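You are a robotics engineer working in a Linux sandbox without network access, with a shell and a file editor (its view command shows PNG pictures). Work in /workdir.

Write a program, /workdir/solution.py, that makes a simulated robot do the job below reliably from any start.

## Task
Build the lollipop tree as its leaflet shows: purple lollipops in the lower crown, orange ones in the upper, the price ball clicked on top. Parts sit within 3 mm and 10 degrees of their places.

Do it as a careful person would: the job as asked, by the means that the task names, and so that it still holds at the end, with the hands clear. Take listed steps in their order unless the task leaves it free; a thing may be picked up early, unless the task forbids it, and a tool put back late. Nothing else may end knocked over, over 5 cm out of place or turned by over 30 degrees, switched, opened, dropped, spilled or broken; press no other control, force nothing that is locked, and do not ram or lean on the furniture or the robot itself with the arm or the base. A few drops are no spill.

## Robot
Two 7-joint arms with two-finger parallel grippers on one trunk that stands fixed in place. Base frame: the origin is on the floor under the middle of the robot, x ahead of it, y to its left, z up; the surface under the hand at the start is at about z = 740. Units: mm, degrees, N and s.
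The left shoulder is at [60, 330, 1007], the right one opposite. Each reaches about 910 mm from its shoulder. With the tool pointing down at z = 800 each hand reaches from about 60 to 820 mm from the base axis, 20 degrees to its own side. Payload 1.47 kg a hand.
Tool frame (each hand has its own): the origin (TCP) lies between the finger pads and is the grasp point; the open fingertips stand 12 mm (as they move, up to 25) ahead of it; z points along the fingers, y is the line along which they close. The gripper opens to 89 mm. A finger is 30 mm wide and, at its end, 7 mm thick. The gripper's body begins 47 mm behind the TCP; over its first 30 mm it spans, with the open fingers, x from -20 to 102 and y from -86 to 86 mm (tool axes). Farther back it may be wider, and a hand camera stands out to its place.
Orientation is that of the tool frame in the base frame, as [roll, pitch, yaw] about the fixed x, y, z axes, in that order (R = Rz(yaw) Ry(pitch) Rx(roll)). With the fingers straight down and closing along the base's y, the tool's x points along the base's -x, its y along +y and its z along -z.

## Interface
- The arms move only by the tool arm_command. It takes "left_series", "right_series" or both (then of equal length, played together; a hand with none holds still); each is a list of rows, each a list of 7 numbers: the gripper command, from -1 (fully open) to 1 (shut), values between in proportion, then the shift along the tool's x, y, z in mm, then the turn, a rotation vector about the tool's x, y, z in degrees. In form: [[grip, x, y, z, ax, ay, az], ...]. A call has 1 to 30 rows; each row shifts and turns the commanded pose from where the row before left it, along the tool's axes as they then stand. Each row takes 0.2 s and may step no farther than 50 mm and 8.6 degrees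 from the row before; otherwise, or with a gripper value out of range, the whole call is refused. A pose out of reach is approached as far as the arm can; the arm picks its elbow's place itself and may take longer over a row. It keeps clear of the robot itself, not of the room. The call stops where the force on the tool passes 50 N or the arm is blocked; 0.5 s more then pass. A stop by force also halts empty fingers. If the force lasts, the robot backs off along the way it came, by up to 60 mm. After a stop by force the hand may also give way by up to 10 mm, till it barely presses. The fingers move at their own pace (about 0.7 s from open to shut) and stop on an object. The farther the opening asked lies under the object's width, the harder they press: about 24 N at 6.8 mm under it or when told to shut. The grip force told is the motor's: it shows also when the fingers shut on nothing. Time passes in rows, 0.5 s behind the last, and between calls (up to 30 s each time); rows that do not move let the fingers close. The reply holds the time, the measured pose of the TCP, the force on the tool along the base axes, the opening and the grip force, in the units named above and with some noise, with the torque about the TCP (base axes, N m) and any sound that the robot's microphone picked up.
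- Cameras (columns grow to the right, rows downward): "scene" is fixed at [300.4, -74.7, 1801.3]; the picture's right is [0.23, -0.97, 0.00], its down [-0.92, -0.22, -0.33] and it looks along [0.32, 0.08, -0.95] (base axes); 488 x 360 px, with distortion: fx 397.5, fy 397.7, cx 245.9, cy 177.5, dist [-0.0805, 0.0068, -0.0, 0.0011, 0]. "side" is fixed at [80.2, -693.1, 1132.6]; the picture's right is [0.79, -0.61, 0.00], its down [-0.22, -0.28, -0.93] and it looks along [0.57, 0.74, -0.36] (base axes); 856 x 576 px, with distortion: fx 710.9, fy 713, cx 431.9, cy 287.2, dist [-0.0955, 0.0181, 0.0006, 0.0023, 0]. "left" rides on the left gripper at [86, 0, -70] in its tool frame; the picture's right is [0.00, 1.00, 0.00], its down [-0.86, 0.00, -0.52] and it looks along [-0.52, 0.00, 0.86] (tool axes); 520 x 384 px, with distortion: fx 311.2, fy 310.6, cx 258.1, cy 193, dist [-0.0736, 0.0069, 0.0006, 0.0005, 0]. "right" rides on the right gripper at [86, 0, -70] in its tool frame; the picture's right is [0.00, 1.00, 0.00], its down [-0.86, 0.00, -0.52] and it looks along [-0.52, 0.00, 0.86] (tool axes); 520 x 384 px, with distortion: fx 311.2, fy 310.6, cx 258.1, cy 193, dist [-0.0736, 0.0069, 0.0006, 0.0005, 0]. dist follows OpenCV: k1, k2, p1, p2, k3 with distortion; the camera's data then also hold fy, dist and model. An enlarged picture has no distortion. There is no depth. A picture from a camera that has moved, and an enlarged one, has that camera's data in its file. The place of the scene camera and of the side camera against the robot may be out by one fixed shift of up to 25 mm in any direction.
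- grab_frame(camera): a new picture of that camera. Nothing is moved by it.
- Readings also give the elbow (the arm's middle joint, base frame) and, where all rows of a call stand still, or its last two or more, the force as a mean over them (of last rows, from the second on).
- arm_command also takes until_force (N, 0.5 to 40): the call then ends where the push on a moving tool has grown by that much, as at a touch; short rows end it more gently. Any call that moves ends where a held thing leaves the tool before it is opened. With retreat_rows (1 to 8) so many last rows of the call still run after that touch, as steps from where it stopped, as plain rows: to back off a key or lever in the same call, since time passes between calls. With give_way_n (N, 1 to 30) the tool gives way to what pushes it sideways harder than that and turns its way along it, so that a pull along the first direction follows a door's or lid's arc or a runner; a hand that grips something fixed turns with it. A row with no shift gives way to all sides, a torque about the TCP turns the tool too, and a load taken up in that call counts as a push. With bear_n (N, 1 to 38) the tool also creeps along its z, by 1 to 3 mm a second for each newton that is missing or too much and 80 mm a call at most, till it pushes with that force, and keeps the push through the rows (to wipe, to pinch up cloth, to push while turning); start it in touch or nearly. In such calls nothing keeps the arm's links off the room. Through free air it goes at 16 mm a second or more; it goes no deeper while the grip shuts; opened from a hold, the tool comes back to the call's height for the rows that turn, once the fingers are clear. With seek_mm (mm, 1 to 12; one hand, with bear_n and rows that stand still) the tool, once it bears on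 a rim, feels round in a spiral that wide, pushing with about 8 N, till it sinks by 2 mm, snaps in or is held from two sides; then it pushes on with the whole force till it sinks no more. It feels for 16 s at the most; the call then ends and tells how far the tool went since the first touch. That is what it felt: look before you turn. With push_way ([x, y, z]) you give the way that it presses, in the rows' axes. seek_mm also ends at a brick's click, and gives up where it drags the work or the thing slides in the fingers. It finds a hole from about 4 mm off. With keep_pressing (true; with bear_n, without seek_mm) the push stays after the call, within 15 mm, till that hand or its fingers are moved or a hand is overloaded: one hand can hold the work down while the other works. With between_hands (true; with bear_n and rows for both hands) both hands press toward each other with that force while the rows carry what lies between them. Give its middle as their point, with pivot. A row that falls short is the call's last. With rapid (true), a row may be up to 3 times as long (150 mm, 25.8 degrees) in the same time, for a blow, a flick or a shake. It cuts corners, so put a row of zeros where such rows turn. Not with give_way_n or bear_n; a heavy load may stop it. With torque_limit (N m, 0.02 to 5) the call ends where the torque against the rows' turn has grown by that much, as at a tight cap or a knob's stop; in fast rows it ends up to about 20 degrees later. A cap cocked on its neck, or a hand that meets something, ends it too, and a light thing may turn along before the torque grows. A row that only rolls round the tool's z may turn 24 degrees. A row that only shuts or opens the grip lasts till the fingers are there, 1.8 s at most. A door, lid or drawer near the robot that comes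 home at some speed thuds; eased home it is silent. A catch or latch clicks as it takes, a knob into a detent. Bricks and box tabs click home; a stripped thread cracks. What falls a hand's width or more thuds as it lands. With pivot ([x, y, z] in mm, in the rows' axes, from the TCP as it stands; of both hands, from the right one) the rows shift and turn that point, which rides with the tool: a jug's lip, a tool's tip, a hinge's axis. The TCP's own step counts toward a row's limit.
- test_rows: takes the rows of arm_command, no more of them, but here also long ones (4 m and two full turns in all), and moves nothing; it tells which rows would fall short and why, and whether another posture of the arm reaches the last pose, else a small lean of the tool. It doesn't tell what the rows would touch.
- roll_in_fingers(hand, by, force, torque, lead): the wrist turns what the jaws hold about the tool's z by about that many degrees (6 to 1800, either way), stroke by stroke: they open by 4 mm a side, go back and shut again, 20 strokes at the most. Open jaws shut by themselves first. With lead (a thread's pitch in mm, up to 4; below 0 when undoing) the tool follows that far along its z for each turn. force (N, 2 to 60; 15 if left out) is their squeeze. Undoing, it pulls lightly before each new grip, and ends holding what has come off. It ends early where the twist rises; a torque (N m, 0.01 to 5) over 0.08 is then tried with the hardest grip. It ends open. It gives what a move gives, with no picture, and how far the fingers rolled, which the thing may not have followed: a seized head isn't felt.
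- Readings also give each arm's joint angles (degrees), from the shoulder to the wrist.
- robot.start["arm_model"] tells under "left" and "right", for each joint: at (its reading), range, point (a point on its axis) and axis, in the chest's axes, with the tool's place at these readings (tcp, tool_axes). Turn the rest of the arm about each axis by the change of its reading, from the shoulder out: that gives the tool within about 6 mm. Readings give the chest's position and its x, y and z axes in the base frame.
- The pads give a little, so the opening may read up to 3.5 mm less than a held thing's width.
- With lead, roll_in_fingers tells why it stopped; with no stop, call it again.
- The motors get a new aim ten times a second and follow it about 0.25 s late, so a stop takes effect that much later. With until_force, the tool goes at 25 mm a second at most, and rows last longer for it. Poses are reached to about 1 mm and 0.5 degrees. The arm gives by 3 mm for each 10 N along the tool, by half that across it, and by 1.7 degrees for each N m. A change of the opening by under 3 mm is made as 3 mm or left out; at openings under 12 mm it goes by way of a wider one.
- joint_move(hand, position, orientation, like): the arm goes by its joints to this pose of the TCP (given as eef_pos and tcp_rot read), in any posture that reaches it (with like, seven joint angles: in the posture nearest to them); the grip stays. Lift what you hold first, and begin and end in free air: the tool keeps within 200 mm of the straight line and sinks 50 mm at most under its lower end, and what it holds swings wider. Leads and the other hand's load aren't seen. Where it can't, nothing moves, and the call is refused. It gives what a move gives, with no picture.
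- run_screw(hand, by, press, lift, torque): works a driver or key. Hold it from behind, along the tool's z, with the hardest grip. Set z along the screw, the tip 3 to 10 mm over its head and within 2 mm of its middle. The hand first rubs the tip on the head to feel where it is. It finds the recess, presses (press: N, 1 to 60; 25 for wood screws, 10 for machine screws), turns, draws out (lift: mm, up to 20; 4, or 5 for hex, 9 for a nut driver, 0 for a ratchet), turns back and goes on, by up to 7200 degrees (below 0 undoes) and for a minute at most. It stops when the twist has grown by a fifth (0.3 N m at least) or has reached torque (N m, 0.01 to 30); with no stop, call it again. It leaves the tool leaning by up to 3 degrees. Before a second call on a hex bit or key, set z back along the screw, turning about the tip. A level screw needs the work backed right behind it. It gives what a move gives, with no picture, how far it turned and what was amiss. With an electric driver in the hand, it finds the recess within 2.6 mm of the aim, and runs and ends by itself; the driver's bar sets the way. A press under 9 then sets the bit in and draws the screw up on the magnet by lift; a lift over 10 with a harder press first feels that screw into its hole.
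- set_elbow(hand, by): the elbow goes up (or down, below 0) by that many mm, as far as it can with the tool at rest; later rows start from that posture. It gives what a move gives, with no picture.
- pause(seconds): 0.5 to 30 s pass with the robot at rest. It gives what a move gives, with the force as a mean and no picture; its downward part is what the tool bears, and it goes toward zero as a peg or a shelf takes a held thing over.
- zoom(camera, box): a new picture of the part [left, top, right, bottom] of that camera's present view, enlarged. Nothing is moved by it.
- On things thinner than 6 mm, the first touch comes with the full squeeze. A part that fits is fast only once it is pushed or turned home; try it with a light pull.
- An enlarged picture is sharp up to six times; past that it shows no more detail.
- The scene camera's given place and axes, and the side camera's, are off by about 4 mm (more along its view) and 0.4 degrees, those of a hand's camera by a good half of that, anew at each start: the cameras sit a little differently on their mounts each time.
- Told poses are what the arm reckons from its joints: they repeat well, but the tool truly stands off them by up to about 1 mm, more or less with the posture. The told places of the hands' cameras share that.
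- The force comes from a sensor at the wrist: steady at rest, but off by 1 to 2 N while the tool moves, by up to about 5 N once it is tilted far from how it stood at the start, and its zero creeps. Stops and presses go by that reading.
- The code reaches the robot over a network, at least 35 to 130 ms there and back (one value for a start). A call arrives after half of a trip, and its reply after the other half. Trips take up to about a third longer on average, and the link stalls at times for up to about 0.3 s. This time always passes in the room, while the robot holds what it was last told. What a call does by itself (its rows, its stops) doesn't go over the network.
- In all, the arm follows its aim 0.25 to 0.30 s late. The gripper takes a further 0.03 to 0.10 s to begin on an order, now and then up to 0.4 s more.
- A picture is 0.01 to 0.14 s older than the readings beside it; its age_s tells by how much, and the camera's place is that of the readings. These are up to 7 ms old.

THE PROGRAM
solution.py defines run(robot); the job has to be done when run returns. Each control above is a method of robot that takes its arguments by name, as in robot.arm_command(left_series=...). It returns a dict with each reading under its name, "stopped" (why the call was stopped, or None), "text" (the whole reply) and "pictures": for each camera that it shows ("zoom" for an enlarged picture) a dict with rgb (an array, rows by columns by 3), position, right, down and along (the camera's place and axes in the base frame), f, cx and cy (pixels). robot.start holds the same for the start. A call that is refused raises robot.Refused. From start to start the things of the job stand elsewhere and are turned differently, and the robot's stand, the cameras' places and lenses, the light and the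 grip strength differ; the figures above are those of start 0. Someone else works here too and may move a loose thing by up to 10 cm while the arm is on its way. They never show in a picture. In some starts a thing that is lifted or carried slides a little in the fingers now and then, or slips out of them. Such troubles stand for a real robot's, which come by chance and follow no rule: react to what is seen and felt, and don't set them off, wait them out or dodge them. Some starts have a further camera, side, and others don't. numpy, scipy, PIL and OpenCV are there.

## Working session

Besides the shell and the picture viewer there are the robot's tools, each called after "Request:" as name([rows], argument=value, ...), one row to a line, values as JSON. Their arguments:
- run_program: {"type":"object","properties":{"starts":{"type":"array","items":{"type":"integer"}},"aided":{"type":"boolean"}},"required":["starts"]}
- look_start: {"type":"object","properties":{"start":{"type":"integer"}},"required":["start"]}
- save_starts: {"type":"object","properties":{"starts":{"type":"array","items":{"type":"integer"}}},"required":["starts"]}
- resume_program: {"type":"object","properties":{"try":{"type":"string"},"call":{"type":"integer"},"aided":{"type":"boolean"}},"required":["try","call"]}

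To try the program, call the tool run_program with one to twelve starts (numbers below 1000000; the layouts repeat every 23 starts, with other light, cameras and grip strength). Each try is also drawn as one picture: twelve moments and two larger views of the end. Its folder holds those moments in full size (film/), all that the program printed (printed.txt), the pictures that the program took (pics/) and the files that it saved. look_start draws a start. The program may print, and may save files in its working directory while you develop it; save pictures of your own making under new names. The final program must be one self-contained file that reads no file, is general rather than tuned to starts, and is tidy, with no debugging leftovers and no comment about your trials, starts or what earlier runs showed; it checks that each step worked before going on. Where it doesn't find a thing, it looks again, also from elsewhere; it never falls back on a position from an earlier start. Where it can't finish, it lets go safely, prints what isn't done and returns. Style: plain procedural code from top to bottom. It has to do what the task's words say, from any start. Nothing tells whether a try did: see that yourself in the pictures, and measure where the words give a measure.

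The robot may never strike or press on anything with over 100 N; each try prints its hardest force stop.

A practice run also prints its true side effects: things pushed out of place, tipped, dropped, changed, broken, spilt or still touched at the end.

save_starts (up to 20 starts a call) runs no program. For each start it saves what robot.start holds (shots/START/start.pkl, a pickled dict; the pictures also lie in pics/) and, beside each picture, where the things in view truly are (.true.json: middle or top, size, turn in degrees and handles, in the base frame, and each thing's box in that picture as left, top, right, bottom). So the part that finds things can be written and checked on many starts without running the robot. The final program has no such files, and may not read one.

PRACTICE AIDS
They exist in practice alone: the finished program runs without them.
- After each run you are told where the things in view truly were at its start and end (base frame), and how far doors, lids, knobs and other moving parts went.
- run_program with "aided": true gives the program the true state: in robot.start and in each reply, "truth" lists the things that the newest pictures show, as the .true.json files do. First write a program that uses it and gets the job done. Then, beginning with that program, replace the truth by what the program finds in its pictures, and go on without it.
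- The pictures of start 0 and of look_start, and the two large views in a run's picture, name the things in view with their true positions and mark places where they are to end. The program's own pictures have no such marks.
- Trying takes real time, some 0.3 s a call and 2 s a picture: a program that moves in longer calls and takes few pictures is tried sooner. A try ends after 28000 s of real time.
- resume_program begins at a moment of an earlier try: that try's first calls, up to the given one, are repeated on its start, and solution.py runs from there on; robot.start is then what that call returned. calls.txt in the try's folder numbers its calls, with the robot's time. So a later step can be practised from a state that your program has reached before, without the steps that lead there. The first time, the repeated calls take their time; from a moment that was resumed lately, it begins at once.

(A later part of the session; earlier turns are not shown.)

```bash
cd /workdir && cat src/00_header.py src/10_geometry.py src/20_kinematics.py src/30_solids.py
```

```text
"""Builds the lollipop tree: wide crown, spacer, narrow crown, price ball, purple and orange lollipops.

The hand cameras find the room and the parts, whose outlines are fitted to the pictures. Each part
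is gripped so that the same hold also reaches its seat; where no such hold exists, it is first laid
down somewhere handier. It is measured again in the fingers, put in by feel and checked by sight.
Units are mm, degrees and N; poses are 4 x 4 matrices in the base frame.
"""
import cv2
import numpy as np
from numpy.linalg import inv
from scipy import ndimage
from scipy.spatial.transform import Rotation

UP = np.array([0.0, 0.0, 1.0])
TABLE, TABLE_DEPTH = 740.0, 800.0
MAP_STEP = 3.0
MAP_X, MAP_Y = np.arange(150, 1150, MAP_STEP), np.arange(-850, 850, MAP_STEP)
FULL_OPENING = 89.0
CAMERA_PLACE, CAMERA_PITCH = [85.5, 0.0, -70.5], 31.1

LEAFLET_LEAN, LEAFLET_LENGTH = 28.0, 315.0
BASE_TOP, POST_FOOT, POST_SHOULDER, POST_TOP = 10.0, 20.0, 135.0, 154.0
HUB_HEIGHT, SPACER_HEIGHT = 42.0, 30.0
HEAD_RADIUS, STICK_LENGTH, TUBE_DEPTH = 12.5, 82.8, 25.7
BALL_RADIUS, NECK_LENGTH = 17.85, 30.15
# The first tube's azimuth from a corner of the bore, its mouth's radius and height, and its lean.
TUBES = {"wide crown": (36.0, 45.1, 28.25, 35.0), "narrow crown": (0.0, 30.0, 31.4, 20.0)}
# Where the origin of each part sits on the post, over the stand's foot.
SEAT_HEIGHT = {"wide crown": POST_FOOT, "spacer": POST_FOOT + HUB_HEIGHT,
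               "narrow crown": POST_FOOT + HUB_HEIGHT + SPACER_HEIGHT, "price ball": 172.0}
CROWN_OF = {"purple lollipop": "wide crown", "orange lollipop": "narrow crown"}
ROUND = list(CROWN_OF) + ["price ball"]
STEPS = list(SEAT_HEIGHT) + ["purple lollipop"] * 5 + ["orange lollipop"] * 5
# The gap at which a part is lined up with its seat, and how much wider than it the fingers let go.
ENTRY_GAP, RELEASE_GAP = 6.0, 12.0
# How far a part on the tree, or in the fingers, may be off its known pose: three shifts and three turns.
SEATED_SPREAD, HELD_SPREAD = [2, 2, 0.7, 0.3, 0.3, 3], [2, 0.7, 2, 1.5, 1.5, 1.5]
WORST_COST = 22.0

# The table's colour under white light; then each tone's hue, hue width and range of saturation.
TABLE_COLOUR = np.array([1.0, 0.97, 0.8])
HUES = {"orange": (31, 10, 0.64, 2), "yellow": (47, 9, 0.56, 2), "red": (2, 13, 0.48, 2),
        "purple": (295, 32, 0.3, 2), "blue": (215, 25, 0.33, 2), "wood": (30, 10, 0.33, 0.64)}


# ---------------------------------------------------------------- geometry

def unit(v):
    v = np.asarray(v, float)
    return v / np.maximum(np.linalg.norm(v, axis=-1, keepdims=True), 1e-12)


def length(v):
    return np.linalg.norm(v, axis=-1)


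def wrap(angle, period=360.0):
    return (angle + period / 2) % period - period / 2


def shift(x, y, z):
    """Poses (4 x 4) that only translate; the arguments may be arrays."""
    p = np.stack(np.broadcast_arrays(x, y, z), -1)
    pose = np.tile(np.eye(4), p.shape[:-1] + (1, 1))
    pose[..., :3, 3] = p
    return pose


def turn(axis, degrees):
    """Poses that only turn, about "x", "y" or "z"; the angle may be an array."""
    angle = np.radians(degrees)
    i, j = {"x": (1, 2), "y": (2, 0), "z": (0, 1)}[axis]
    pose = np.tile(np.eye(4), np.shape(angle) + (1, 1))
    pose[..., i, i] = pose[..., j, j] = np.cos(angle)
    pose[..., j, i] = np.sin(angle)
    pose[..., i, j] = -np.sin(angle)
    return pose


def frame(origin, z, x=None):
    """The pose at origin with that z axis and an x axis as near to x as can be."""
    z = unit(z)
    if x is None:
        x = np.where(np.abs(z[..., 2:]) > 0.9, [1.0, 0.0, 0.0], UP)
    y = unit(np.cross(z, x))
    pose = np.tile(np.eye(4), y.shape[:-1] + (1, 1))
    pose[..., :3, 0], pose[..., :3, 1], pose[..., :3, 2], pose[..., :3, 3] = np.cross(y, z), y, z, origin
    return pose


def small_move(six):
    """The pose for a shift (mm) and a rotation vector (degrees)."""
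    pose = shift(*six[:3])
    pose[:3, :3] = Rotation.from_rotvec(six[3:], degrees=True).as_matrix()
    return pose


def place(pose, points):
    """Points (n x 3) given in a frame, or in each of many frames, in the parent's axes."""
    return np.asarray(points, float) @ np.swapaxes(pose[..., :3, :3], -1, -2) + pose[..., None, :3, 3]


def spot(pose, x, y, z):
    return pose[..., :3, :3] @ np.array([x, y, z], float) + pose[..., :3, 3]


def angle_between(a, b):
    return np.degrees(np.arccos(np.clip(np.sum(unit(a) * unit(b), -1), -1, 1)))


def grid(*ranges):
    """All combinations of the ranges' values, as one flat array for each range."""
    return [g.ravel() for g in np.meshgrid(*[np.asarray(r, float) for r in ranges], indexing="ij")]


# ---------------------------------------------------------------- kinematics

def arm_links(start, hand):
    """An arm's link vectors at zero joint angles, where its axes lie along z and y in turn."""
    model = start["arm_model"][hand]
    carried, points, signs = np.eye(4), [], []
    for point, axis, angle in zip(model["point"], model["axis"], model["at"]):
        points.append(spot(carried, *point))
        signs.append(np.sign(np.sum(carried[:3, :3] @ axis)))
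        back = small_move(np.r_[0, 0, 0, -angle * unit(axis)])
        carried = carried @ shift(*point) @ back @ inv(shift(*point))
    flat = np.array([1.0, 0.0, 1.0])
    return {"shoulder": points[0] + start["chest position"],
            "upper": (points[3] - points[0]) * flat,
            "fore": (points[5] - points[3]) * flat,
            "hand": (spot(carried, *model["tcp"]) - points[5]) * flat,
            "signs": np.array(signs), "range": np.array(model["range"], float)}


def link_poses(arm, joints):
    """The frames of the elbow (before and after its joint), the wrist and the tool."""
    a = np.moveaxis(np.asarray(joints) * arm["signs"], -1, 0)
    upper = shift(*arm["shoulder"]) @ turn("z", a[0]) @ turn("y", a[1]) @ turn("z", a[2]) @ shift(*arm["upper"])
    fore = upper @ turn("y", a[3])
    wrist = fore @ shift(*arm["fore"]) @ turn("z", a[4]) @ turn("y", a[5])
    return upper, fore, wrist, wrist @ shift(*arm["hand"]) @ turn("z", a[6] + 180)


def postures(arm, tools):
    """Joint angles that reach the tool poses: (which pose, angles, awkwardness) for each found.

    The last joint is sampled; the other six follow in closed form.
    """
    def slope(x, z):
        return np.degrees(np.arctan2(x, z))

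    upper, fore, hand = arm["upper"], arm["fore"], arm["hand"]
    which, a7 = grid(range(len(tools)), np.arange(-168, 169, 3))
    which = which.astype(int)
    sx, sy, sz = spot(inv(tools), *arm["shoulder"])[which].T
    c7, s7 = np.cos(np.radians(a7)), np.sin(np.radians(a7))
    reach = np.stack([c7 * sx - s7 * sy, s7 * sx + c7 * sy, -sz], -1) - hand
    stretch = (length(reach) ** 2 - upper @ upper - fore @ fore) / (2 * length(upper) * length(fore))
    a4 = slope(*upper[::2]) - slope(*fore[::2]) + np.degrees(np.arccos(np.clip(stretch, -1, 1)))
    bend = np.radians(slope(*upper[::2]) - a4)
    vx, vz = fore[0] + length(upper) * np.sin(bend), fore[2] + length(upper) * np.cos(bend)
    good = (stretch < 0.96) & (stretch > -0.85) & (np.abs(reach[:, 1]) < 0.97 * np.abs(vx))
    which, a7, a4, vx, vz, reach = (np.concatenate([v[good]] * 2) for v in (which, a7, a4, vx, vz, reach))
    a5 = np.degrees(np.arcsin(-reach[:, 1] / vx))
    a5[good.sum():] = wrap(180 - a5[good.sum():])
    a6 = wrap(slope(vx * np.cos(np.radians(a5)), vz) - slope(reach[:, 0], reach[:, 2]))
    good = (np.abs(a5) < 135) & (a6 > 8) & (a6 < 160)
    which, a4, a5, a6, a7 = (v[good] for v in (which, a4, a5, a6, a7))
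    wrist = tools[which] @ turn("z", -a7 - 180) @ shift(*-hand)
    elbow = wrist @ turn("y", -a6) @ turn("z", -a5) @ shift(*-fore) @ turn("y", -a4)
    a1, a3 = slope(elbow[:, 1, 2], elbow[:, 0, 2]), slope(elbow[:, 2, 1], -elbow[:, 2, 0])
    a2 = np.degrees(np.arccos(np.clip(elbow[:, 2, 2], -1, 1)))
    flip = np.abs(a1) + np.abs(a3) > 180
    a1, a2, a3 = wrap(a1 + 180 * flip), np.where(flip, -a2, a2), wrap(a3 + 180 * flip)
    joints = np.stack([a1, a2, a3, a4, a5, a6, a7], -1) * arm["signs"]
    spare = np.minimum(joints - arm["range"][:, 0], arm["range"][:, 1] - joints).min(-1, initial=180)
    swivel = angle_between(elbow[:, :3, 1], np.cross(UP, wrist[:, :3, 3] - arm["shoulder"]))
    awkward = ((swivel / 45) ** 2 + (a5 / 110) ** 2 + (np.maximum(22 - spare, 0) / 14) ** 2
               + (np.maximum(62 - a4, 0) / 18) ** 2 + (np.maximum(a6 - 130, 0) / 20) ** 2)
    good = (spare > 6) & (swivel < 85)
    return which[good], joints[good], awkward[good]


# ---------------------------------------------------------------- solids
# A solid is (pose, half sizes, rounding, is it round): a rounded box or a cylinder about z.

def box(pose, half, rounding=0.0):
    return pose, np.asarray(half, float) - rounding, rounding, False


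def sphere(centre, radius):
    return box(shift(*centre), [radius] * 3, radius)


def rod(a, b, radius):
    a, b = np.asarray(a, float), np.asarray(b, float)
    return frame((a + b) / 2, b - a), np.array([radius, radius, length(b - a) / 2]), 0.0, True


def bar(a, b, half_x, half_y):
    a, b = np.asarray(a, float), np.asarray(b, float)
    return box(frame((a + b) / 2, b - a, [1.0, 0, 0]), [half_x, half_y, length(b - a) / 2 + half_y])


def moved(pose, solids):
    return [(pose @ solid[0],) + solid[1:] for solid in solids]


def distance_to(solid, points):
    pose, half, rounding, is_round = solid
    local = np.abs((points - pose[:3, 3]) @ pose[:3, :3])
    if is_round:
        over = [np.hypot(local[..., 0], local[..., 1]) - half[0], local[..., 2] - half[2]]
    else:
        over = [local[..., k] - half[k] for k in range(3)]
    return np.sqrt(sum(np.maximum(o, 0) ** 2 for o in over)) + np.minimum(np.maximum.reduce(over), 0) - rounding


def gaps(solids, centres, radii, enough=45.0):
    """The gap between each sphere and the nearest solid, cut off at `enough`."""
    flat = centres.reshape(-1, 3)
    radii = np.broadcast_to(radii, centres.shape[:-1]).ravel()
    gap = np.full(len(flat), enough)
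    low = flat[:, 2] - radii - enough
    for solid in solids:
        middle, extent = solid[0][:3, 3], np.abs(solid[0][:3, :3]) @ solid[1] + solid[2]
        near = np.flatnonzero(low < middle[2] + extent[2])
        for k in (1, 0):
            near = near[np.abs(flat[near, k] - middle[k]) < extent[k] + enough + radii[near]]
        if len(near):
            gap[near] = np.minimum(gap[near], distance_to(solid, flat[near]) - radii[near])
    return gap.reshape(centres.shape[:-1])


def hidden(eye, points, solids, margin):
    """Which points have a solid, grown by margin, between them and the eye."""
    rays, far = unit(points - eye), length(points - eye)
    covered = np.zeros(len(points), bool)
    for solid in solids:
        size, middle = length(solid[1]) + solid[2] + abs(margin), solid[0][:3, 3] - eye
        along = rays @ middle
        near = np.flatnonzero(~covered & (middle @ middle - along ** 2 < size ** 2))
        if len(near):
            steps = np.clip(along[near, None] + np.linspace(-size, size, 17), 0, far[near, None])
            covered[near] = distance_to(solid, eye + steps[..., None] * rays[near, None]).min(1) < margin
    return covered


def tip_reach(opening):
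    """How far the fingertips stand ahead of the TCP: the fingers swing on 55 mm links."""
    return np.sqrt(55.0 ** 2 - (opening / 2 - 9.0) ** 2) - 30.0


def finger_joints(opening):
    """The linkage of the finger on the tool's +y side: knuckle, inner root, outer corner, outer root."""
    corner = [0, np.interp(opening, [0, 25, 89], [46, 57, 80]), np.interp(opening, [0, 25, 89], [-42, -46, -66])]
    return np.array([[0, opening / 2 + 11, tip_reach(opening) - 46], [0, 20, -76], corner, [0, 38, -85]])


def finger_solids(opening):
    tip, solids = tip_reach(opening), []
    for side in (1, -1):
        knuckle, inner, corner, outer = finger_joints(opening) * [1, side, 1]
        solids += [box(shift(0, side * (opening / 2 + 3.5), tip - 19.5), [16, 3.5, 19.5]),
                   box(shift(0, side * (opening / 2 + 9.5), tip - 25), [8, 3.5, 17]),
                   bar(knuckle, inner, 14.5, 7), bar(knuckle, corner, 10, 8), bar(corner, outer, 7, 8)]
    return solids + [box(shift(0, 0, -75), [27, 51, 28], 5)]
```

```bash
cd /workdir && cat src/35_shapes.py src/40_pictures.py
```

```text
# ---------------------------------------------------------------- shapes of the things
# A thing's z axis points up when it is built in. Its shape holds: the tone, middle and radius of its
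# blob in a picture, outlines (convex bodies by their corners, with a tone), marks (points, the tone
# that they show and its weight), solids and rests (its poses on the table); for a part also spheres
# round it and grips (the frame at the top of a body that can be gripped, its width and its length).

def turned(profile, sides=36):
    """The corners of a body turned about z from (radius, height) pairs."""
    angles = np.arange(sides) * 2 * np.pi / sides
    return np.concatenate([np.c_[r * np.cos(angles), r * np.sin(angles), np.full(sides, z)] for r, z in profile])


def beads(a, b, radius, count):
    """A row of spheres (x, y, z, radius) from a to b."""
    return np.c_[np.linspace(a, b, count), np.full(count, radius)]


def tube_frames(kind):
    """The frames at a crown's five mouths, with z pointing out of the tube."""
    azimuth, radius, height, lean = TUBES[kind]
    return turn("z", azimuth + 72 * np.arange(5)) @ shift(radius, 0, height) @ turn("y", lean)


def rest_poses(corners, downs):
    """The poses in which a body lies on the table with each of these directions of its own down."""
    poses = inv(frame([0, 0, 0], -unit(downs)))
    return shift(0, 0, TABLE - place(poses, corners)[..., 2].min(-1)) @ poses


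def crown_shape(kind, tone):
    tubes = tube_frames(kind)
    bodies = [turned([(15, 0), (15, HUB_HEIGHT)])] + [place(t, turned([(6, 0), (6, -29.4)], 20)) for t in tubes]
    corners = np.concatenate(bodies)
    between = turn("z", TUBES[kind][0] + 36) @ turn("y", -np.arange(0, 181.0))
    downs = spot(between, 0, 0, -1)
    height = ((corners - [0, 0, 19]) @ downs.T).max(0)
    stable = np.flatnonzero(height == ndimage.minimum_filter1d(height, 25))
    spheres = np.concatenate([beads([0, 0, 9], [0, 0, 33], 16, 3)]
                             + [beads(spot(t, 0, 0, -26), spot(t, 0, 0, -3), 7, 4) for t in tubes])
    return {"tone": tone, "outlines": [(body, tone) for body in bodies], "middle": [0, 0, 21], "radius": 26,
            "solids": [rod([0, 0, 0], [0, 0, HUB_HEIGHT], 15)] + [rod(t[:3, 3], spot(t, 0, 0, -29.4), 6) for t in tubes],
            "rests": rest_poses(corners, downs[stable]), "spheres": spheres,
            "marks": [(np.concatenate([b[::3] * 0.85 + b.mean(0) * 0.15 for b in bodies]), tone, 1)],
            "grips": [(shift(0, 0, HUB_HEIGHT), 30.0, HUB_HEIGHT), (tubes[0], 12.0, 29.4)]}


def spacer_shape():
    body = turned([(12.5, 0), (12.5, SPACER_HEIGHT)])
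    corners = turned([(9.8, SPACER_HEIGHT)], 5)
    return {"tone": "contrast", "middle": [0, 0, 15], "radius": 14,
            "solids": [rod([0, 0, 0], [0, 0, SPACER_HEIGHT], 12.5)],
            "outlines": [(body, None)], "bore": [turned([(8.6, z)], 5) for z in (1.5, SPACER_HEIGHT - 1.5)],
            "rests": rest_poses(body, [[0, 0, -1], [1, 0, 0]]), "spheres": beads([0, 0, 8], [0, 0, 22], 14, 2),
            "marks": [(turned([(11.5, 29), (11.5, 15), (11.5, 2)], 12), "pale", 1),
                      (turned([(11.5, SPACER_HEIGHT)], 15), "light", 0.5),
                      (corners, "light", -0.2), (corners * [-1, 1, 1], "light", 0.2)],
            "grips": [(shift(0, 0, SPACER_HEIGHT), 25.0, SPACER_HEIGHT)]}


def ball_shape():
    latitudes = np.radians(np.linspace(-90, 90, 21))
    body = turned(BALL_RADIUS * np.c_[np.cos(latitudes), np.sin(latitudes)], 44)
    neck = turned([(9.55, -14), (9.55, -NECK_LENGTH)])
    return {"tone": "red", "middle": [0, 0, 0], "radius": 18,
            "marks": [(turned([(7, 16), (13, 12), (15.5, 8), (15.5, -8), (12, -13)], 12), "red", 1),
                      (turned([(17.3, 4), (17.3, -4)], 12), "pale", 0.4), (turned([(8, -21), (8, -28)], 8), "red", 0.5)],
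            "outlines": [(body, None), (neck, "red"), (turned([(16.95, 6.2)]), None), (turned([(16.95, -6.2)]), None)],
            "solids": [sphere([0, 0, 0], BALL_RADIUS), rod([0, 0, -10], [0, 0, -NECK_LENGTH], 9.55)],
            "rests": rest_poses(np.r_[body, neck], [[0, 0, -1], [1, 0, -0.07]]),
            "spheres": np.array([[0, 0, 0, BALL_RADIUS], [0, 0, -22, 11]]), "grips": [(np.eye(4), 35.0, 0)]}


def lollipop_shape(tone):
    latitudes = np.radians(np.linspace(0, 90, 9))
    cap = np.c_[HEAD_RADIUS * np.cos(latitudes), 3.6 + 8.6 * np.sin(latitudes)]
    head = turned(np.r_[cap, cap * [1, -1]], 40)
    stick = turned([(2, -21), (2, 0.5 - STICK_LENGTH), (1.4, -STICK_LENGTH)], 12)
    along = np.linspace(-29, 1.5 - STICK_LENGTH, 9)
    on, off = (np.transpose(grid([0], [-side, side], along)) for side in (1.0, 3.6))
    off = np.r_[off, np.transpose(grid([0], [0], -STICK_LENGTH - np.arange(1.5, 10, 3)))]
    return {"tone": tone, "middle": [0, 0, 0], "radius": HEAD_RADIUS, "outlines": [(head, tone), (stick, "pale")],
            "marks": [(0.85 * head[::23], tone, 1), (turned([(1.5, -15), (1.5, -21)], 4), tone, 0.5),
                      (on, "light", 0.7), (off, "light", -0.7), (on, "pale", 0.6), (off, "pale", -0.6)],
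            "solids": [sphere([0, 0, 0], HEAD_RADIUS + 0.3), rod([0, 0, -10], [0, 0, -24.5], 4.5),
                       rod([0, 0, -24], [0, 0, -STICK_LENGTH], 2)],
            "rests": rest_poses(np.r_[head, stick], [[1, 0, -0.13]]),
            "spheres": np.r_[[[0, 0, 0, 12.7]], beads([0, 0, -16], [0, 0, 2 - STICK_LENGTH], 2.5, 14)],
            "grips": [(np.eye(4), 2 * HEAD_RADIUS, 0), (shift(0, 0, -25), 4.0, 55)]}


def stand_shape():
    post = turned([(8.05, POST_FOOT), (8.05, POST_SHOULDER), (5.7, 141.7)], 5)
    pin = turned([(4, 141.7), (4, POST_TOP - 0.8), (3.2, POST_TOP)], 20)
    corners = turned([(7.3, POST_SHOULDER)], 5)
    return {"tone": "black", "middle": [0, 0, 8], "radius": 66, "rests": [shift(0, 0, TABLE)],
            "marks": [(turned([(63, 8)], 30), "black", 1), (turned([(70, 4)], 30), "black", -1),
                      (corners, "light", 0.1), (corners * [-1, 1, 1], "light", -0.1)],
            "outlines": [(turned([(66, 0), (66, 7.8)], 90), "grey"), (post, None), (pin, None)],
            "solids": [rod([0, 0, 0], [0, 0, 8], 66), rod([0, 0, 0], [0, 0, BASE_TOP], 63), rod([0, 0, 0], [0, 0, 16], 30),
                       rod([0, 0, 0], [0, 0, 70], 6.5), rod([0, 0, 70], [0, 0, POST_SHOULDER], 6.5),
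                       rod([0, 0, POST_SHOULDER], [0, 0, POST_TOP], 4)]}


def rack_shape():
    corners = np.transpose(grid([-130, 130], [-25, 25], [0, 32]))
    return {"middle": [0, 0, 16], "outlines": [(corners, "wood")], "solids": [box(shift(0, 0, 16), [130, 25, 16])]}


SHAPES = {"stand": stand_shape(), "rack": rack_shape(), "spacer": spacer_shape(), "price ball": ball_shape(),
          "wide crown": crown_shape("wide crown", "yellow"), "narrow crown": crown_shape("narrow crown", "blue"),
          "purple lollipop": lollipop_shape("purple"), "orange lollipop": lollipop_shape("orange")}

# Spheres round the hand (without its fingers), the upper arm, the forearm and the wrist.
HAND_SPHERES = np.concatenate([
    beads([0, -32, -71], [0, 32, -71], 28, 3), beads([0, -25, -100], [0, 25, -100], 34, 2),
    beads([0, -14, -135], [0, 14, -135], 40, 2), beads([-44, 0, -108], [-44, 0, -93], 22, 2),
    beads([42, 0, -117], [76, 0, -97], 10, 4), [[92, 0, -81, 20]]])
ARM_SPHERES = [np.r_[[[-40, 0, -140, 80]], beads([0, -55, 0], [0, 55, 0], 67, 3)],
               np.concatenate([beads([x, -y, z], [x, y, z], radius, 2) for x, y, z, radius in
                               ((-55, 42, 80, 64), (-78, 10, 170, 52), (-78, 30, 255, 54), (-78, 38, 342, 60))]),
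               np.array([[-70, 0, -10, 52], [-76, 0, 35, 46], [-76, 0, 75, 44]])]


def finger_spheres(opening):
    tip, face = tip_reach(opening), opening / 2
    knuckle, inner, corner, outer = finger_joints(opening)
    across = np.array([8.0, 0, 0])
    spheres = np.concatenate(
        [beads([-12, face + 3.5, z], [12, face + 3.5, z], 3.5, 5) for z in tip - np.array([3.5, 9, 15, 22, 29, 36])]
        + [beads([-14.5, face + y, tip - 0.5], [14.5, face + y, tip - 0.5], 0.5, 2) for y in (0.5, 6.5)]
        + [beads([x, face + 8.5, tip - 13], [x, face + 8.5, tip - 36], 4.7, 4) for x in (-3.5, 3.5)]
        + [beads(knuckle + x, (knuckle + inner) / 2 + x, 8.5, 3) for x in (across, -across)]
        + [beads(knuckle, corner, 10, 4)[1:], beads(corner, outer, 10, 4)[1:3]])
    return np.r_[spheres, spheres * [1, -1, 1, 1]]


def moved_spheres(pose, spheres):
    return np.c_[place(pose, spheres[:, :3]), spheres[:, 3]]


def solids_of(things):
    return [solid for thing in things for solid in moved(thing["pose"], SHAPES[thing["kind"]]["solids"])]


def corners_of(kind, pose):
    return place(pose, np.concatenate([corners for corners, _ in SHAPES[kind]["outlines"]]))


def middle_of(thing):
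    return spot(thing["pose"], *SHAPES[thing["kind"]]["middle"])


# ---------------------------------------------------------------- pictures

def ramp(value, start, end):
    return np.clip((value - start) / (end - start), 0, 1)


def tone_of(colours, tone):
    """How much each white-balanced colour (the table's red is 1) belongs to the tone, from 0 to 1."""
    colours = np.asarray(colours, np.float32)
    hsv = cv2.cvtColor(colours.reshape(1, -1, 3) + np.float32(0.02), cv2.COLOR_RGB2HSV).reshape(colours.shape)
    hue, saturation, value = hsv[..., 0], hsv[..., 1], hsv[..., 2]
    if tone in HUES:
        middle, width, least, most = HUES[tone]
        return (ramp(np.abs(wrap(hue - middle)), width * 1.2, width * 0.8) * ramp(value, 0.07, 0.14)
                * ramp(saturation, least - 0.07, least + 0.07) * ramp(saturation, most + 0.04, most - 0.04))
    blueness = (colours[..., 2] + 0.02) / (colours[..., :2].mean(-1) + 0.02)
    grey = ramp(blueness, 0.85, 0.93) * ramp(saturation, 0.4, 0.3)
    return {"grey": grey, "black": grey * ramp(value, 0.85, 0.6), "light": np.minimum(colours[..., 2], 1.5),
            "pale": ramp(blueness, 0.76, 1.02) * ramp(saturation, 0.35, 0.25), "dull": ramp(saturation, 0.5, 0.38)}[tone]


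def make_view(arm, picture):
    told = np.eye(4)
    told[:3] = np.c_[picture["right"], picture["down"], picture["along"], picture["position"]]
    focal = picture["f"]
    image = (picture["rgb"] / arm["table colour"] * TABLE_COLOUR).astype(np.float32)
    return {"arm": arm, "told": told, "camera": told @ arm["mount"], "image": cv2.GaussianBlur(image, (0, 0), 0.7),
            "lens": np.array([[focal, 0, picture["cx"]], [0, picture.get("fy", focal), picture["cy"]], [0, 0, 1]]),
            "distortion": np.array(picture.get("dist", np.zeros(5)), float),
            "fingers": moved(arm["tool"], finger_solids(arm["opening"]))}


def camera_in_tool():
    return shift(*CAMERA_PLACE) @ turn("y", -CAMERA_PITCH) @ turn("z", 90)


def look(cell, arm, points=None, border=8.0):
    """A picture from the hand's camera: whole, or enlarged to the points and a border (mm) round them."""
    robot, hand = cell["robot"], arm["name"]
    if points is not None:
        whole = dict(make_view(arm, robot.start["pictures"][hand]), camera=arm["tool"] @ camera_in_tool())
        size = np.array(whole["image"].shape[1::-1])
        pixels = np.clip(project(whole, points), 0, size)
        pad = border * whole["lens"][0, 0] / length(points - whole["camera"][:3, 3]).mean()
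        share = max(np.max((np.ptp(pixels, axis=0) + 2 * pad) / size), 1 / 6)
        if share < 0.85:
            corner = np.clip((pixels.min(0) + pixels.max(0) - share * size) / 2, 0, (1 - share) * size)
            reply = robot.zoom(camera=hand, box=[int(v) for v in np.r_[corner, corner + share * size]])
            return make_view(arm, reply["pictures"]["zoom"])
    return make_view(arm, robot.grab_frame(camera=hand)["pictures"][hand])


def project(view, points):
    local = (np.asarray(points, float) - view["camera"][:3, 3]) @ view["camera"][:3, :3]
    depth = np.maximum(local[..., 2], 1e-3)
    x, y = np.clip(local[..., 0] / depth, -1.6, 1.6), np.clip(local[..., 1] / depth, -1.6, 1.6)
    k1, k2, p1, p2, k3 = view["distortion"]
    r2 = x * x + y * y
    radial = 1 + r2 * (k1 + r2 * (k2 + r2 * k3))
    x, y = x * radial + 2 * p1 * x * y + p2 * (r2 + 2 * x * x), y * radial + p1 * (r2 + 2 * y * y) + 2 * p2 * x * y
    lens = view["lens"]
    return np.stack([lens[0, 2] + lens[0, 0] * x, lens[1, 2] + lens[1, 1] * y], -1)


def in_picture(view, points, border=2):
    pixels = project(view, points)
    return np.all((pixels >= border) & (pixels <= np.array(view["image"].shape[1::-1]) - 1 - border), -1)


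def sample(view, points, image=None):
    """The picture's values where the points show."""
    image = view["image"] if image is None else image
    pixels = project(view, points).astype(np.float32).reshape(-1, 2)
    count = len(pixels)
    pixels = np.concatenate([pixels, np.zeros((512 - count % 512, 2), np.float32)]).reshape(-1, 512, 2)
    values = cv2.remap(image, pixels, None, cv2.INTER_LINEAR, borderMode=cv2.BORDER_REPLICATE)
    return values.reshape((-1,) + image.shape[2:])[:count].reshape(np.shape(points)[:-1] + image.shape[2:])


def outline(view, corners, spacing):
    """Points along a convex body's outline as the view sees it, and the outward normals there."""
    eye = view["camera"][:3, 3]
    local = place(inv(frame(eye, corners.mean(0) - eye)), corners)
    flat = local[:, :2] / np.maximum(local[:, 2:], 1) * local[:, 2].mean()
    hull = cv2.convexHull(flat.astype(np.float32), clockwise=False, returnPoints=False)[:, 0]
    hull = np.append(hull, hull[0])
    run = np.r_[0, np.cumsum(length(np.diff(flat[hull], axis=0)) + 1e-9)]
    at = np.arange(spacing / 2, run[-1], spacing)
    side = np.searchsorted(run, at) - 1
    share = ((at - run[side]) / np.diff(run)[side])[:, None]
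    first, second = corners[hull[side]], corners[hull[side + 1]]
    points = first + share * (second - first)
    return points, unit(np.cross(second - first, points - eye))


def edge_offsets(view, points, normals, tone, reach, rim):
    """How far outward along each normal the picture's edge lies (mm), and how clear it is (0 to 1).

    The tone has to show inside the edge, but may be washed out over the width of the rim.
    """
    pixel = length(points - view["camera"][:3, 3]) / view["lens"][0, 0]
    step = np.maximum(reach / 15, 0.8 * pixel)
    distance = step[:, None] * np.arange(-19, 20)
    lines = points[:, None] + distance[..., None] * normals[:, None]
    colours, distance = sample(view, lines), distance[:, 4:-4]
    light = (colours - 0.55 * colours.mean(-1, keepdims=True)) / (colours.mean((1, 2), keepdims=True) + 0.1)
    change = length(light[:, 4:-2] - light[:, 2:-4])
    peak = (change[:, 1:-1] >= change[:, :-2]) & (change[:, 1:-1] > change[:, 2:])
    peak &= np.abs(distance) < np.maximum(reach, 6.5 * pixel)[:, None]
    clear = peak * ramp(change[:, 1:-1], 0.015, 0.06) * (0.5 + 0.5 * ramp(change[:, 1:-1], 0.04, 0.3))
    if tone:
        toned = tone_of(colours, tone)
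        inside, outside = toned[:, 1:-7], toned[:, 7:-1]
        deeper = sample(view, lines[:, 4:-4] - rim * normals[:, None])
        if tone == "pale":
            no_shadow = ramp(inside - outside, -0.3, 0) + ramp(inside, 0.4, 0.7) + (points[:, 2:] > TABLE + 40)
            clear *= np.minimum(no_shadow, 1) * tone_of(deeper, "dull")
        else:
            clear *= ramp(np.maximum(inside, tone_of(deeper, tone)) - outside, 0, 1) * ramp(change[:, 1:-1], 0, 0.2)
    best = np.argmax(clear / (1 + (distance / np.maximum(reach, 2 * pixel)[:, None]) ** 2), 1)
    rows = np.arange(len(points))
    before, top, after = (change[rows, best + k] for k in range(3))
    between = np.clip((after - before) / np.maximum(2 * (2 * top - before - after), 1e-6), -0.5, 0.5)
    return distance[rows, best] + between * step, clear[rows, best], pixel
```

```bash
cd /workdir && cat src/50_finding.py
```

```text
# ---------------------------------------------------------------- fitting shapes to pictures

def edges_of(view, kind, pose, reach, blockers):
    """The points of a thing's outline that show: place, normal, the edge's offset, clearness, pixel size."""
    eye, own, found = view["camera"][:3, 3], moved(pose, SHAPES[kind]["solids"]), []
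    for corners, tone in SHAPES[kind]["outlines"]:
        size = np.sort(np.ptp(corners, axis=0))[1]
        points, normals = outline(view, place(pose, corners), 0.8 + size / 25)
        beside = points + 120 * unit(points - eye) + 1.5 * normals if tone else points
        shows = in_picture(view, points, 4) & ~hidden(eye, beside, own, -0.25)
        edges = edge_offsets(view, points, normals, tone, min(reach, size / 3), (1 + size / 8) * (size < 40))
        found.append(np.column_stack((points, normals) + edges)[shows])
    rims = [outline(view, place(pose, corners), 0.8) for corners in SHAPES[kind].get("bore", ())]
    for (points, normals), (_, walls) in zip(rims, rims[::-1]):
        shows = in_picture(view, points, 4) & np.all((points - eye) @ walls.T < -0.2, 1)
        found.append(np.column_stack((points, normals) + edge_offsets(view, points, normals, None, reach, 0))[shows])
    found = np.concatenate(found)
    found = found[~hidden(eye, found[:, :3], list(blockers) + view["fingers"], 1.0)]
    return found[:, :3], found[:, 3:6], found[:, 6], found[:, 7], found[:, 8]


def meeting(view, kind, pose, blockers=()):
    """For each point of a thing's outline that shows, how well the picture has an edge there (0 to 1)."""
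    _, _, offsets, clear, pixel = edges_of(view, kind, pose, 0.8, blockers)
    return ramp(clear, 0.05, 0.3) * ramp(np.abs(offsets) - 0.6 * pixel, 0.8, 0.3)


def evidence(views, kind, pose, blockers=()):
    """What speaks for a pose: the outline points that meet an edge, less those that don't."""
    return sum(np.sum(meeting(view, kind, pose, blockers) - 0.3) for view in views)


def fit(views, kind, pose, spread, blockers=(), axes=np.eye(4), mount=(1e-4,) * 6, reach=3.0, pivot=None, pool=min):
    """Moves a pose till the outlines meet the pictures' edges; returns it and the share that do.

    `spread` is how far it may shift and turn along the axes. Given a spread for the mount, the
    camera's seat on the hand is fitted as well, and the views are corrected.
    """
    spread, change = np.r_[spread, mount], np.zeros(12)
    centre = frame(spot(pose, *(pivot or SHAPES[kind]["middle"])), axes[:3, 2], axes[:3, 0])
    start, cameras = inv(centre) @ pose, [view["camera"] for view in views]
    for reach in np.maximum(reach * np.array([1, 0.7, 0.45, 0.3, 0.2, 0.1]), 0.8):
        rows, misses, weights = [], [], []
        for view in views:
            points, normals, offsets, clear, pixel = edges_of(view, kind, pose, reach, blockers)
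            levers = [(normals, centre, centre @ small_move(change[:6])), (-normals, view["camera"], view["camera"])]
            rows.append(np.hstack([np.c_[n @ on[:3, :3], np.radians(np.cross(points - at[:3, 3], n) @ on[:3, :3])]
                                   for n, on, at in levers]))
            misses.append(offsets + rows[-1] @ change)
            weights.append(clear / (0.3 + 0.7 * pixel) ** 2)
        rows, misses, weights = map(np.concatenate, (rows, misses, weights))
        for scale in reach * np.array([1.0, 0.6, 0.4, 0.3]):
            trusted = rows.T * weights / (1 + ((rows @ change - misses) / scale) ** 2) ** 2
            prior = np.diag(1 / (spread ** 2 + change ** 2 / 6))
            change = np.linalg.solve(trusted @ rows + prior, trusted @ misses)
        pose = centre @ small_move(change[:6]) @ start
        for view, camera in zip(views, cameras):
            view["camera"] = camera @ small_move(change[6:])
    meets = [meeting(view, kind, pose, blockers) for view in views]
    return pose, pool(points.sum() / max(len(points), 30) for points in meets)


def tone_map(view, tone):
    """The picture's map of a tone. "contrast" is what has no colour, and differs from its surroundings."""
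    if tone not in view and tone == "contrast":
        light = tone_map(view, "light")
        around = cv2.medianBlur((160 * light).astype(np.uint8), 31) / 160 + 0.05
        coloured = cv2.dilate(sum(tone_map(view, hue) for hue in HUES), np.ones((5, 5)))
        view[tone] = ramp(np.abs((light + 0.05) / around - 1), 0.12, 0.35) * ramp(coloured, 0.6, 0.1)
        view[tone] *= ramp(cv2.GaussianBlur(tone_map(view, "pale"), (0, 0), 1.5), 0.15, 0.35)
    elif tone not in view:
        view[tone] = tone_of(view["image"], tone)
    return view[tone].astype(np.float32)


def best_match(views, kind, poses):
    """The pose at which the thing's marks show their tones best."""
    scores = 0
    for view in views:
        eyes = spot(inv(poses), *view["camera"][:3, 3])
        for points, tone, weight in SHAPES[kind]["marks"]:
            facing = np.ones(len(points))
            if kind == "price ball" and length(points).max() < BALL_RADIUS:
                facing = ramp(unit(eyes) @ unit(points).T, 0, 0.3) + 1e-3
            values = sample(view, place(poses, points), tone_map(view, tone))
            scores = scores + weight * (facing * values).sum(-1) / facing.sum(-1)
    return poses[np.argmax(scores)]


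def variants(pose, axes, *ranges):
    """The pose shifted along and turned about the axes by all combinations of six ranges."""
    x, y, z, ax, ay, az = grid(*ranges)
    return axes @ shift(x, y, z) @ turn("z", az) @ turn("y", ay) @ turn("x", ax) @ inv(axes) @ pose


def span(reach, step):
    return np.linspace(-reach, reach, 2 * round(reach / step) + 1)


def match(view, kind, poses, spread, blockers=(), axes=np.eye(4), rise=30):
    """The best of many poses, fitted. A stick, or a five-sided bore or post, is sought anew after that."""
    pose, share = fit([view], kind, best_match([view], kind, poses), spread, blockers, axes)
    if kind == "spacer":
        poses = max(pose @ turn("z", span(36, 4)), key=lambda one: evidence([view], kind, one, blockers))[None]
    elif kind == "stand":
        poses = pose @ turn("z", span(36, 2))
    elif kind in CROWN_OF and share < 0.9:
        facing = frame(pose[:3, 3], pose[:3, 2], view["camera"][:3, 3] - pose[:3, 3])
        poses = variants(facing, facing, [0], [0], [0], span(12, 0.5), span(rise, 3), [0])
    else:
        return pose, share
    second = fit([view], kind, best_match([view], kind, poses), spread, blockers, axes, reach=1.5)
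    gain = evidence([view], kind, second[0], blockers) - evidence([view], kind, pose, blockers)
    return second if gain > 4 * (kind != "stand") and second[1] > share else (pose, share)


def lying_spread(kind):
    lean = 5.0 if kind in CROWN_OF else 0.05 if kind in ("stand", "rack") else 0.7
    return [20, 20, 0.4, lean, lean, 30]


def match_lying(view, kind, point, blockers=()):
    """The pose and the share of a thing that lies, in any of its rests, where the point shows."""
    eye, offsets, found = view["camera"][:3, 3], span(min(SHAPES[kind]["radius"], 18), 3), []
    for rest in SHAPES[kind]["rests"]:
        middle = spot(rest, *SHAPES[kind]["middle"])
        at = eye + (point - eye) * (middle[2] - eye[2]) / (point[2] - eye[2])
        poses = variants(shift(*at - middle) @ rest, shift(*at), offsets, offsets, [0], [0], [0], span(180, 6))
        pose = best_match([view], kind, poses)
        at = spot(pose, *SHAPES[kind]["middle"])
        poses = variants(pose, shift(*at), span(2, 1), span(2, 1), [0], [0], [0], span(180, 1.5))
        found.append(match(view, kind, poses, lying_spread(kind), blockers))
    return max(found, key=lambda entry: entry[1])


def swings_to_edges(view, pose, tool):
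    """A held lollipop's poses, swung between the pads till it ends at each edge that crosses its stick."""
    eye, tip = view["camera"][:3, 3], spot(pose, 0, 0, 1.7 - STICK_LENGTH)
    facing, along, swings = frame(tip, tip - eye, -pose[:3, 2]), span(25, 0.2), span(30, 0.25)
    strip = place(facing, np.transpose(grid(along, span(1, 0.25), [0]))).reshape(-1, 3, 3, 3)
    colours, line = sample(view, strip).mean(2), strip[2:-3, 1, 1]
    light = colours - 0.55 * colours.mean(-1, keepdims=True)
    change = length(light[5:] - light[:-5]).mean(1) / (colours[2:-3].mean((1, 2)) + 0.1)
    on_stick = tone_of(colours[2:-3, 1], "dull") > 0.5
    on_stick &= ~hidden(eye, line, [sphere(pose[:3, 3], HEAD_RADIUS + 0.5)] + view["fingers"], 0)
    edges = (change == ndimage.maximum_filter1d(change, 15)) & (change > 0.05)
    edges &= np.roll(ndimage.binary_opening(on_stick, np.ones(8)), 5)
    poses = variants(pose, frame(pose[:3, 3], tool[:3, 2], tool[:3, 0]), [0], [0], [0], [0], swings, [0])
    rays = unit(line[edges] - 1.8 * facing[:3, 0] - eye)
    misses = length(np.cross(spot(poses, 0, 0, 1.7 - STICK_LENGTH) - eye, rays[:, None]))
    return poses[np.argmin(misses + np.abs(swings) / 8, 1)]


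def match_held(view, kind, pose, tool, slides, blockers, free):
    """The pose and the share of a part in the fingers, where it may have slid that far and, if free, swung."""
    eye, found = view["camera"][:3, 3], []
    sight = frame(spot(tool, 0, 0, 17), spot(tool, 0, 0, 17) - eye, tool[:3, 0])
    if kind in ROUND:
        pose = frame(pose[:3, 3], pose[:3, 2], eye - pose[:3, 3])
    for slide in slides:
        swings = span(4 * slide * (kind not in CROWN_OF or slide > 6), 3)
        poses = variants(pose, sight, span(slide, 1), [0], [0], [0], swings, span(slide * (kind not in ROUND), 3))
        found.append(match(view, kind, poses, HELD_SPREAD, blockers, tool, rise=0))

    def merit(entry):
        change = length(entry[0][:3, 3] - pose[:3, 3]) + angle_between(entry[0][:3, 2], pose[:3, 2])
        return evidence([view], kind, entry[0], blockers) - 1.5 * np.sqrt(change)

    for _ in range(2 * (free and kind in CROWN_OF)):
        found += [fit([view], kind, swung, HELD_SPREAD, blockers, tool, reach=1.5)
                  for swung in swings_to_edges(view, max(found, key=merit)[0], tool)]
    return max(found, key=merit)


# ---------------------------------------------------------------- the table from above

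def table_points(height):
    """The map's points (rows along x, columns along y) at a height over the table."""
    return np.stack(np.broadcast_arrays(MAP_X[:, None], MAP_Y, TABLE + height), -1)


def seen_on_map(view):
    if "seen" not in view:
        points = table_points(10)
        seen = in_picture(view, points)
        seen[seen] = ~hidden(view["camera"][:3, 3], points[seen], view["fingers"], 6.0)
        view["seen"] = seen
    return view["seen"]


def sightings(view, kind):
    """Points where a whole picture shows a blob of the thing's tone and size, the clearest first."""
    shape = SHAPES[kind]
    points = table_points(spot(shape["rests"][0], *shape["middle"])[2] - TABLE)
    seen, size = seen_on_map(view), shape["radius"] / MAP_STEP
    tone = np.zeros(seen.shape, np.float32)
    tone[seen] = sample(view, points[seen], tone_map(view, shape["tone"]))
    weighted = np.dstack([tone, seen]).astype(np.float32)
    inner, outer = (cv2.GaussianBlur(weighted, (0, 0), size * width) for width in (0.5, 1.3))
    blob = inner[..., 0] - outer[..., 0] / np.maximum(outer[..., 1], 0.01)
    peaks = (blob == ndimage.maximum_filter(blob, int(1.5 * size) | 1)) & (inner[..., 1] > 0.8)
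    peaks &= blob > (0.23 if kind == "spacer" else 0.15)
    return points[peaks][np.argsort(-blob[peaks])]


def mosaic(views, height):
    """The table's colours from above, each from the view that sees it most steeply; black where none does."""
    points = table_points(height)
    colours, nearest = np.zeros(points.shape, np.float32), np.full(points.shape[:2], np.inf)
    for view in views:
        distance = length(points - view["camera"][:3, 3])
        better = seen_on_map(view) & (distance < nearest)
        colours[better], nearest[better] = sample(view, points[better]), distance[better]
    return colours


def patches(mask, least_area):
    """The map points (x, y) of each connected patch that covers that many square mm."""
    labels, count = ndimage.label(mask)
    found = [table_points(0)[labels == k, :2] for k in range(1, count + 1)]
    return [points for points in found if len(points) * MAP_STEP ** 2 > least_area]


def find_walls(views):
    """The table's front, back, right and left: where its colour ends, or where nothing was seen."""
    pale = ndimage.median_filter(tone_of(mosaic(views, 0), "pale"), 3)

    def run_about(places, profile, low, high):
        off = profile > np.median(profile[(places > low) & (places < high)]) + 0.2
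        return places[off & (places < low)].max(initial=places[0]), places[off & (places > high)].min(initial=places[-1])

    right, left = run_about(MAP_Y, np.percentile(pale, 15, axis=0), -400, 400)
    _, back = run_about(MAP_X, np.percentile(pale[:, (MAP_Y > right) & (MAP_Y < left)], 25, axis=1), 350, 750)
    return back - TABLE_DEPTH, back, right, left


def find_leaflets(views, bounds, stand):
    """A leaning slab for each leaflet, whose foot is the near edge of a large pale patch by the back wall."""
    _, back, right, left = bounds
    points, slabs = table_points(0), []
    pale = ndimage.binary_opening(ndimage.binary_closing(tone_of(mosaic(views, 0), "pale") > 0.55), np.ones((4, 4)))
    pale &= (MAP_X[:, None] < back - 15) & (MAP_Y > right + 15) & (MAP_Y < left - 15)
    pale &= np.any([seen_on_map(view) for view in views], 0) & (length(points - stand[:3, 3]) > 72)
    for patch in patches(pale, 3000):
        columns = np.unique(patch[:, 1])
        if patch[:, 0].max() < back - 60 or np.ptp(patch[:, 0]) < 80 or len(columns) < 12:
            continue
        edge = np.array([patch[patch[:, 1] == y, 0].min() for y in columns])
        slope, start = grid(np.linspace(-0.3, 0.3, 61), np.arange(edge.min(), back - 80))
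        lines = start[:, None] + slope[:, None] * (columns - columns.mean())
        line = lines[np.argmax(ramp(np.abs(lines - edge), 6, 0).sum(1) - 20 * np.abs(slope))]
        first, last = np.c_[line - 3, columns, 0 * line + TABLE][np.abs(line - edge) < 20][[0, -1]]
        foot = frame((first + last) / 2, UP, np.cross(last - first, UP)) @ turn("y", LEAFLET_LEAN)
        slabs.append(box(foot @ shift(100, 0, LEAFLET_LENGTH / 2), [100, length(last - first) / 2 + 5, LEAFLET_LENGTH / 2]))
    return slabs


def find_clutter(views):
    """Boxes round the wooden things, with the racks fitted closely, the red-framed sign and the clear box by it."""
    colours, solids = mosaic(views, 16), []
    wood, red = tone_of(colours, "wood") > 0.3, ndimage.binary_closing(tone_of(colours, "red") > 0.3)
    found = [(patch, 3) for patch in patches(ndimage.binary_opening(wood, np.ones((4, 4))), 1000)]
    for patch, rim in found + [(patch, 12) for patch in patches(ndimage.binary_fill_holes(red) & ~red, 900)]:
        middle, size, yaw = cv2.minAreaRect(patch.astype(np.float32))
        pose = shift(*middle, TABLE) @ turn("z", yaw + 90 * (size[1] > size[0]))
        if abs(max(size) - 260) < 30 and abs(min(size) - 55) < 20:
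            solids += moved(fit(views, "rack", pose, lying_spread("rack"), reach=9.0)[0], SHAPES["rack"]["solids"])
        else:
            solids.append(box(pose @ shift(0, 0, 15), [max(size) / 2 + rim, min(size) / 2 + rim, 15]))
        if rim > 3 and max(size) > 50:
            solids.append(box(shift(middle[0], middle[1] - 112, TABLE + 50), [36, 34, 50]))
    return solids


def wall_solids(front, back, right, left):
    return [box(shift(front + 940, 0, TABLE - 50), [1000, 2000, 50]), box(shift(back + 500, 0, 1000), [500, 2000, 1000]),
            box(shift(0, left + 500, 1000), [2000, 500, 1000]), box(shift(0, right - 500, 1000), [2000, 500, 1000])]
```

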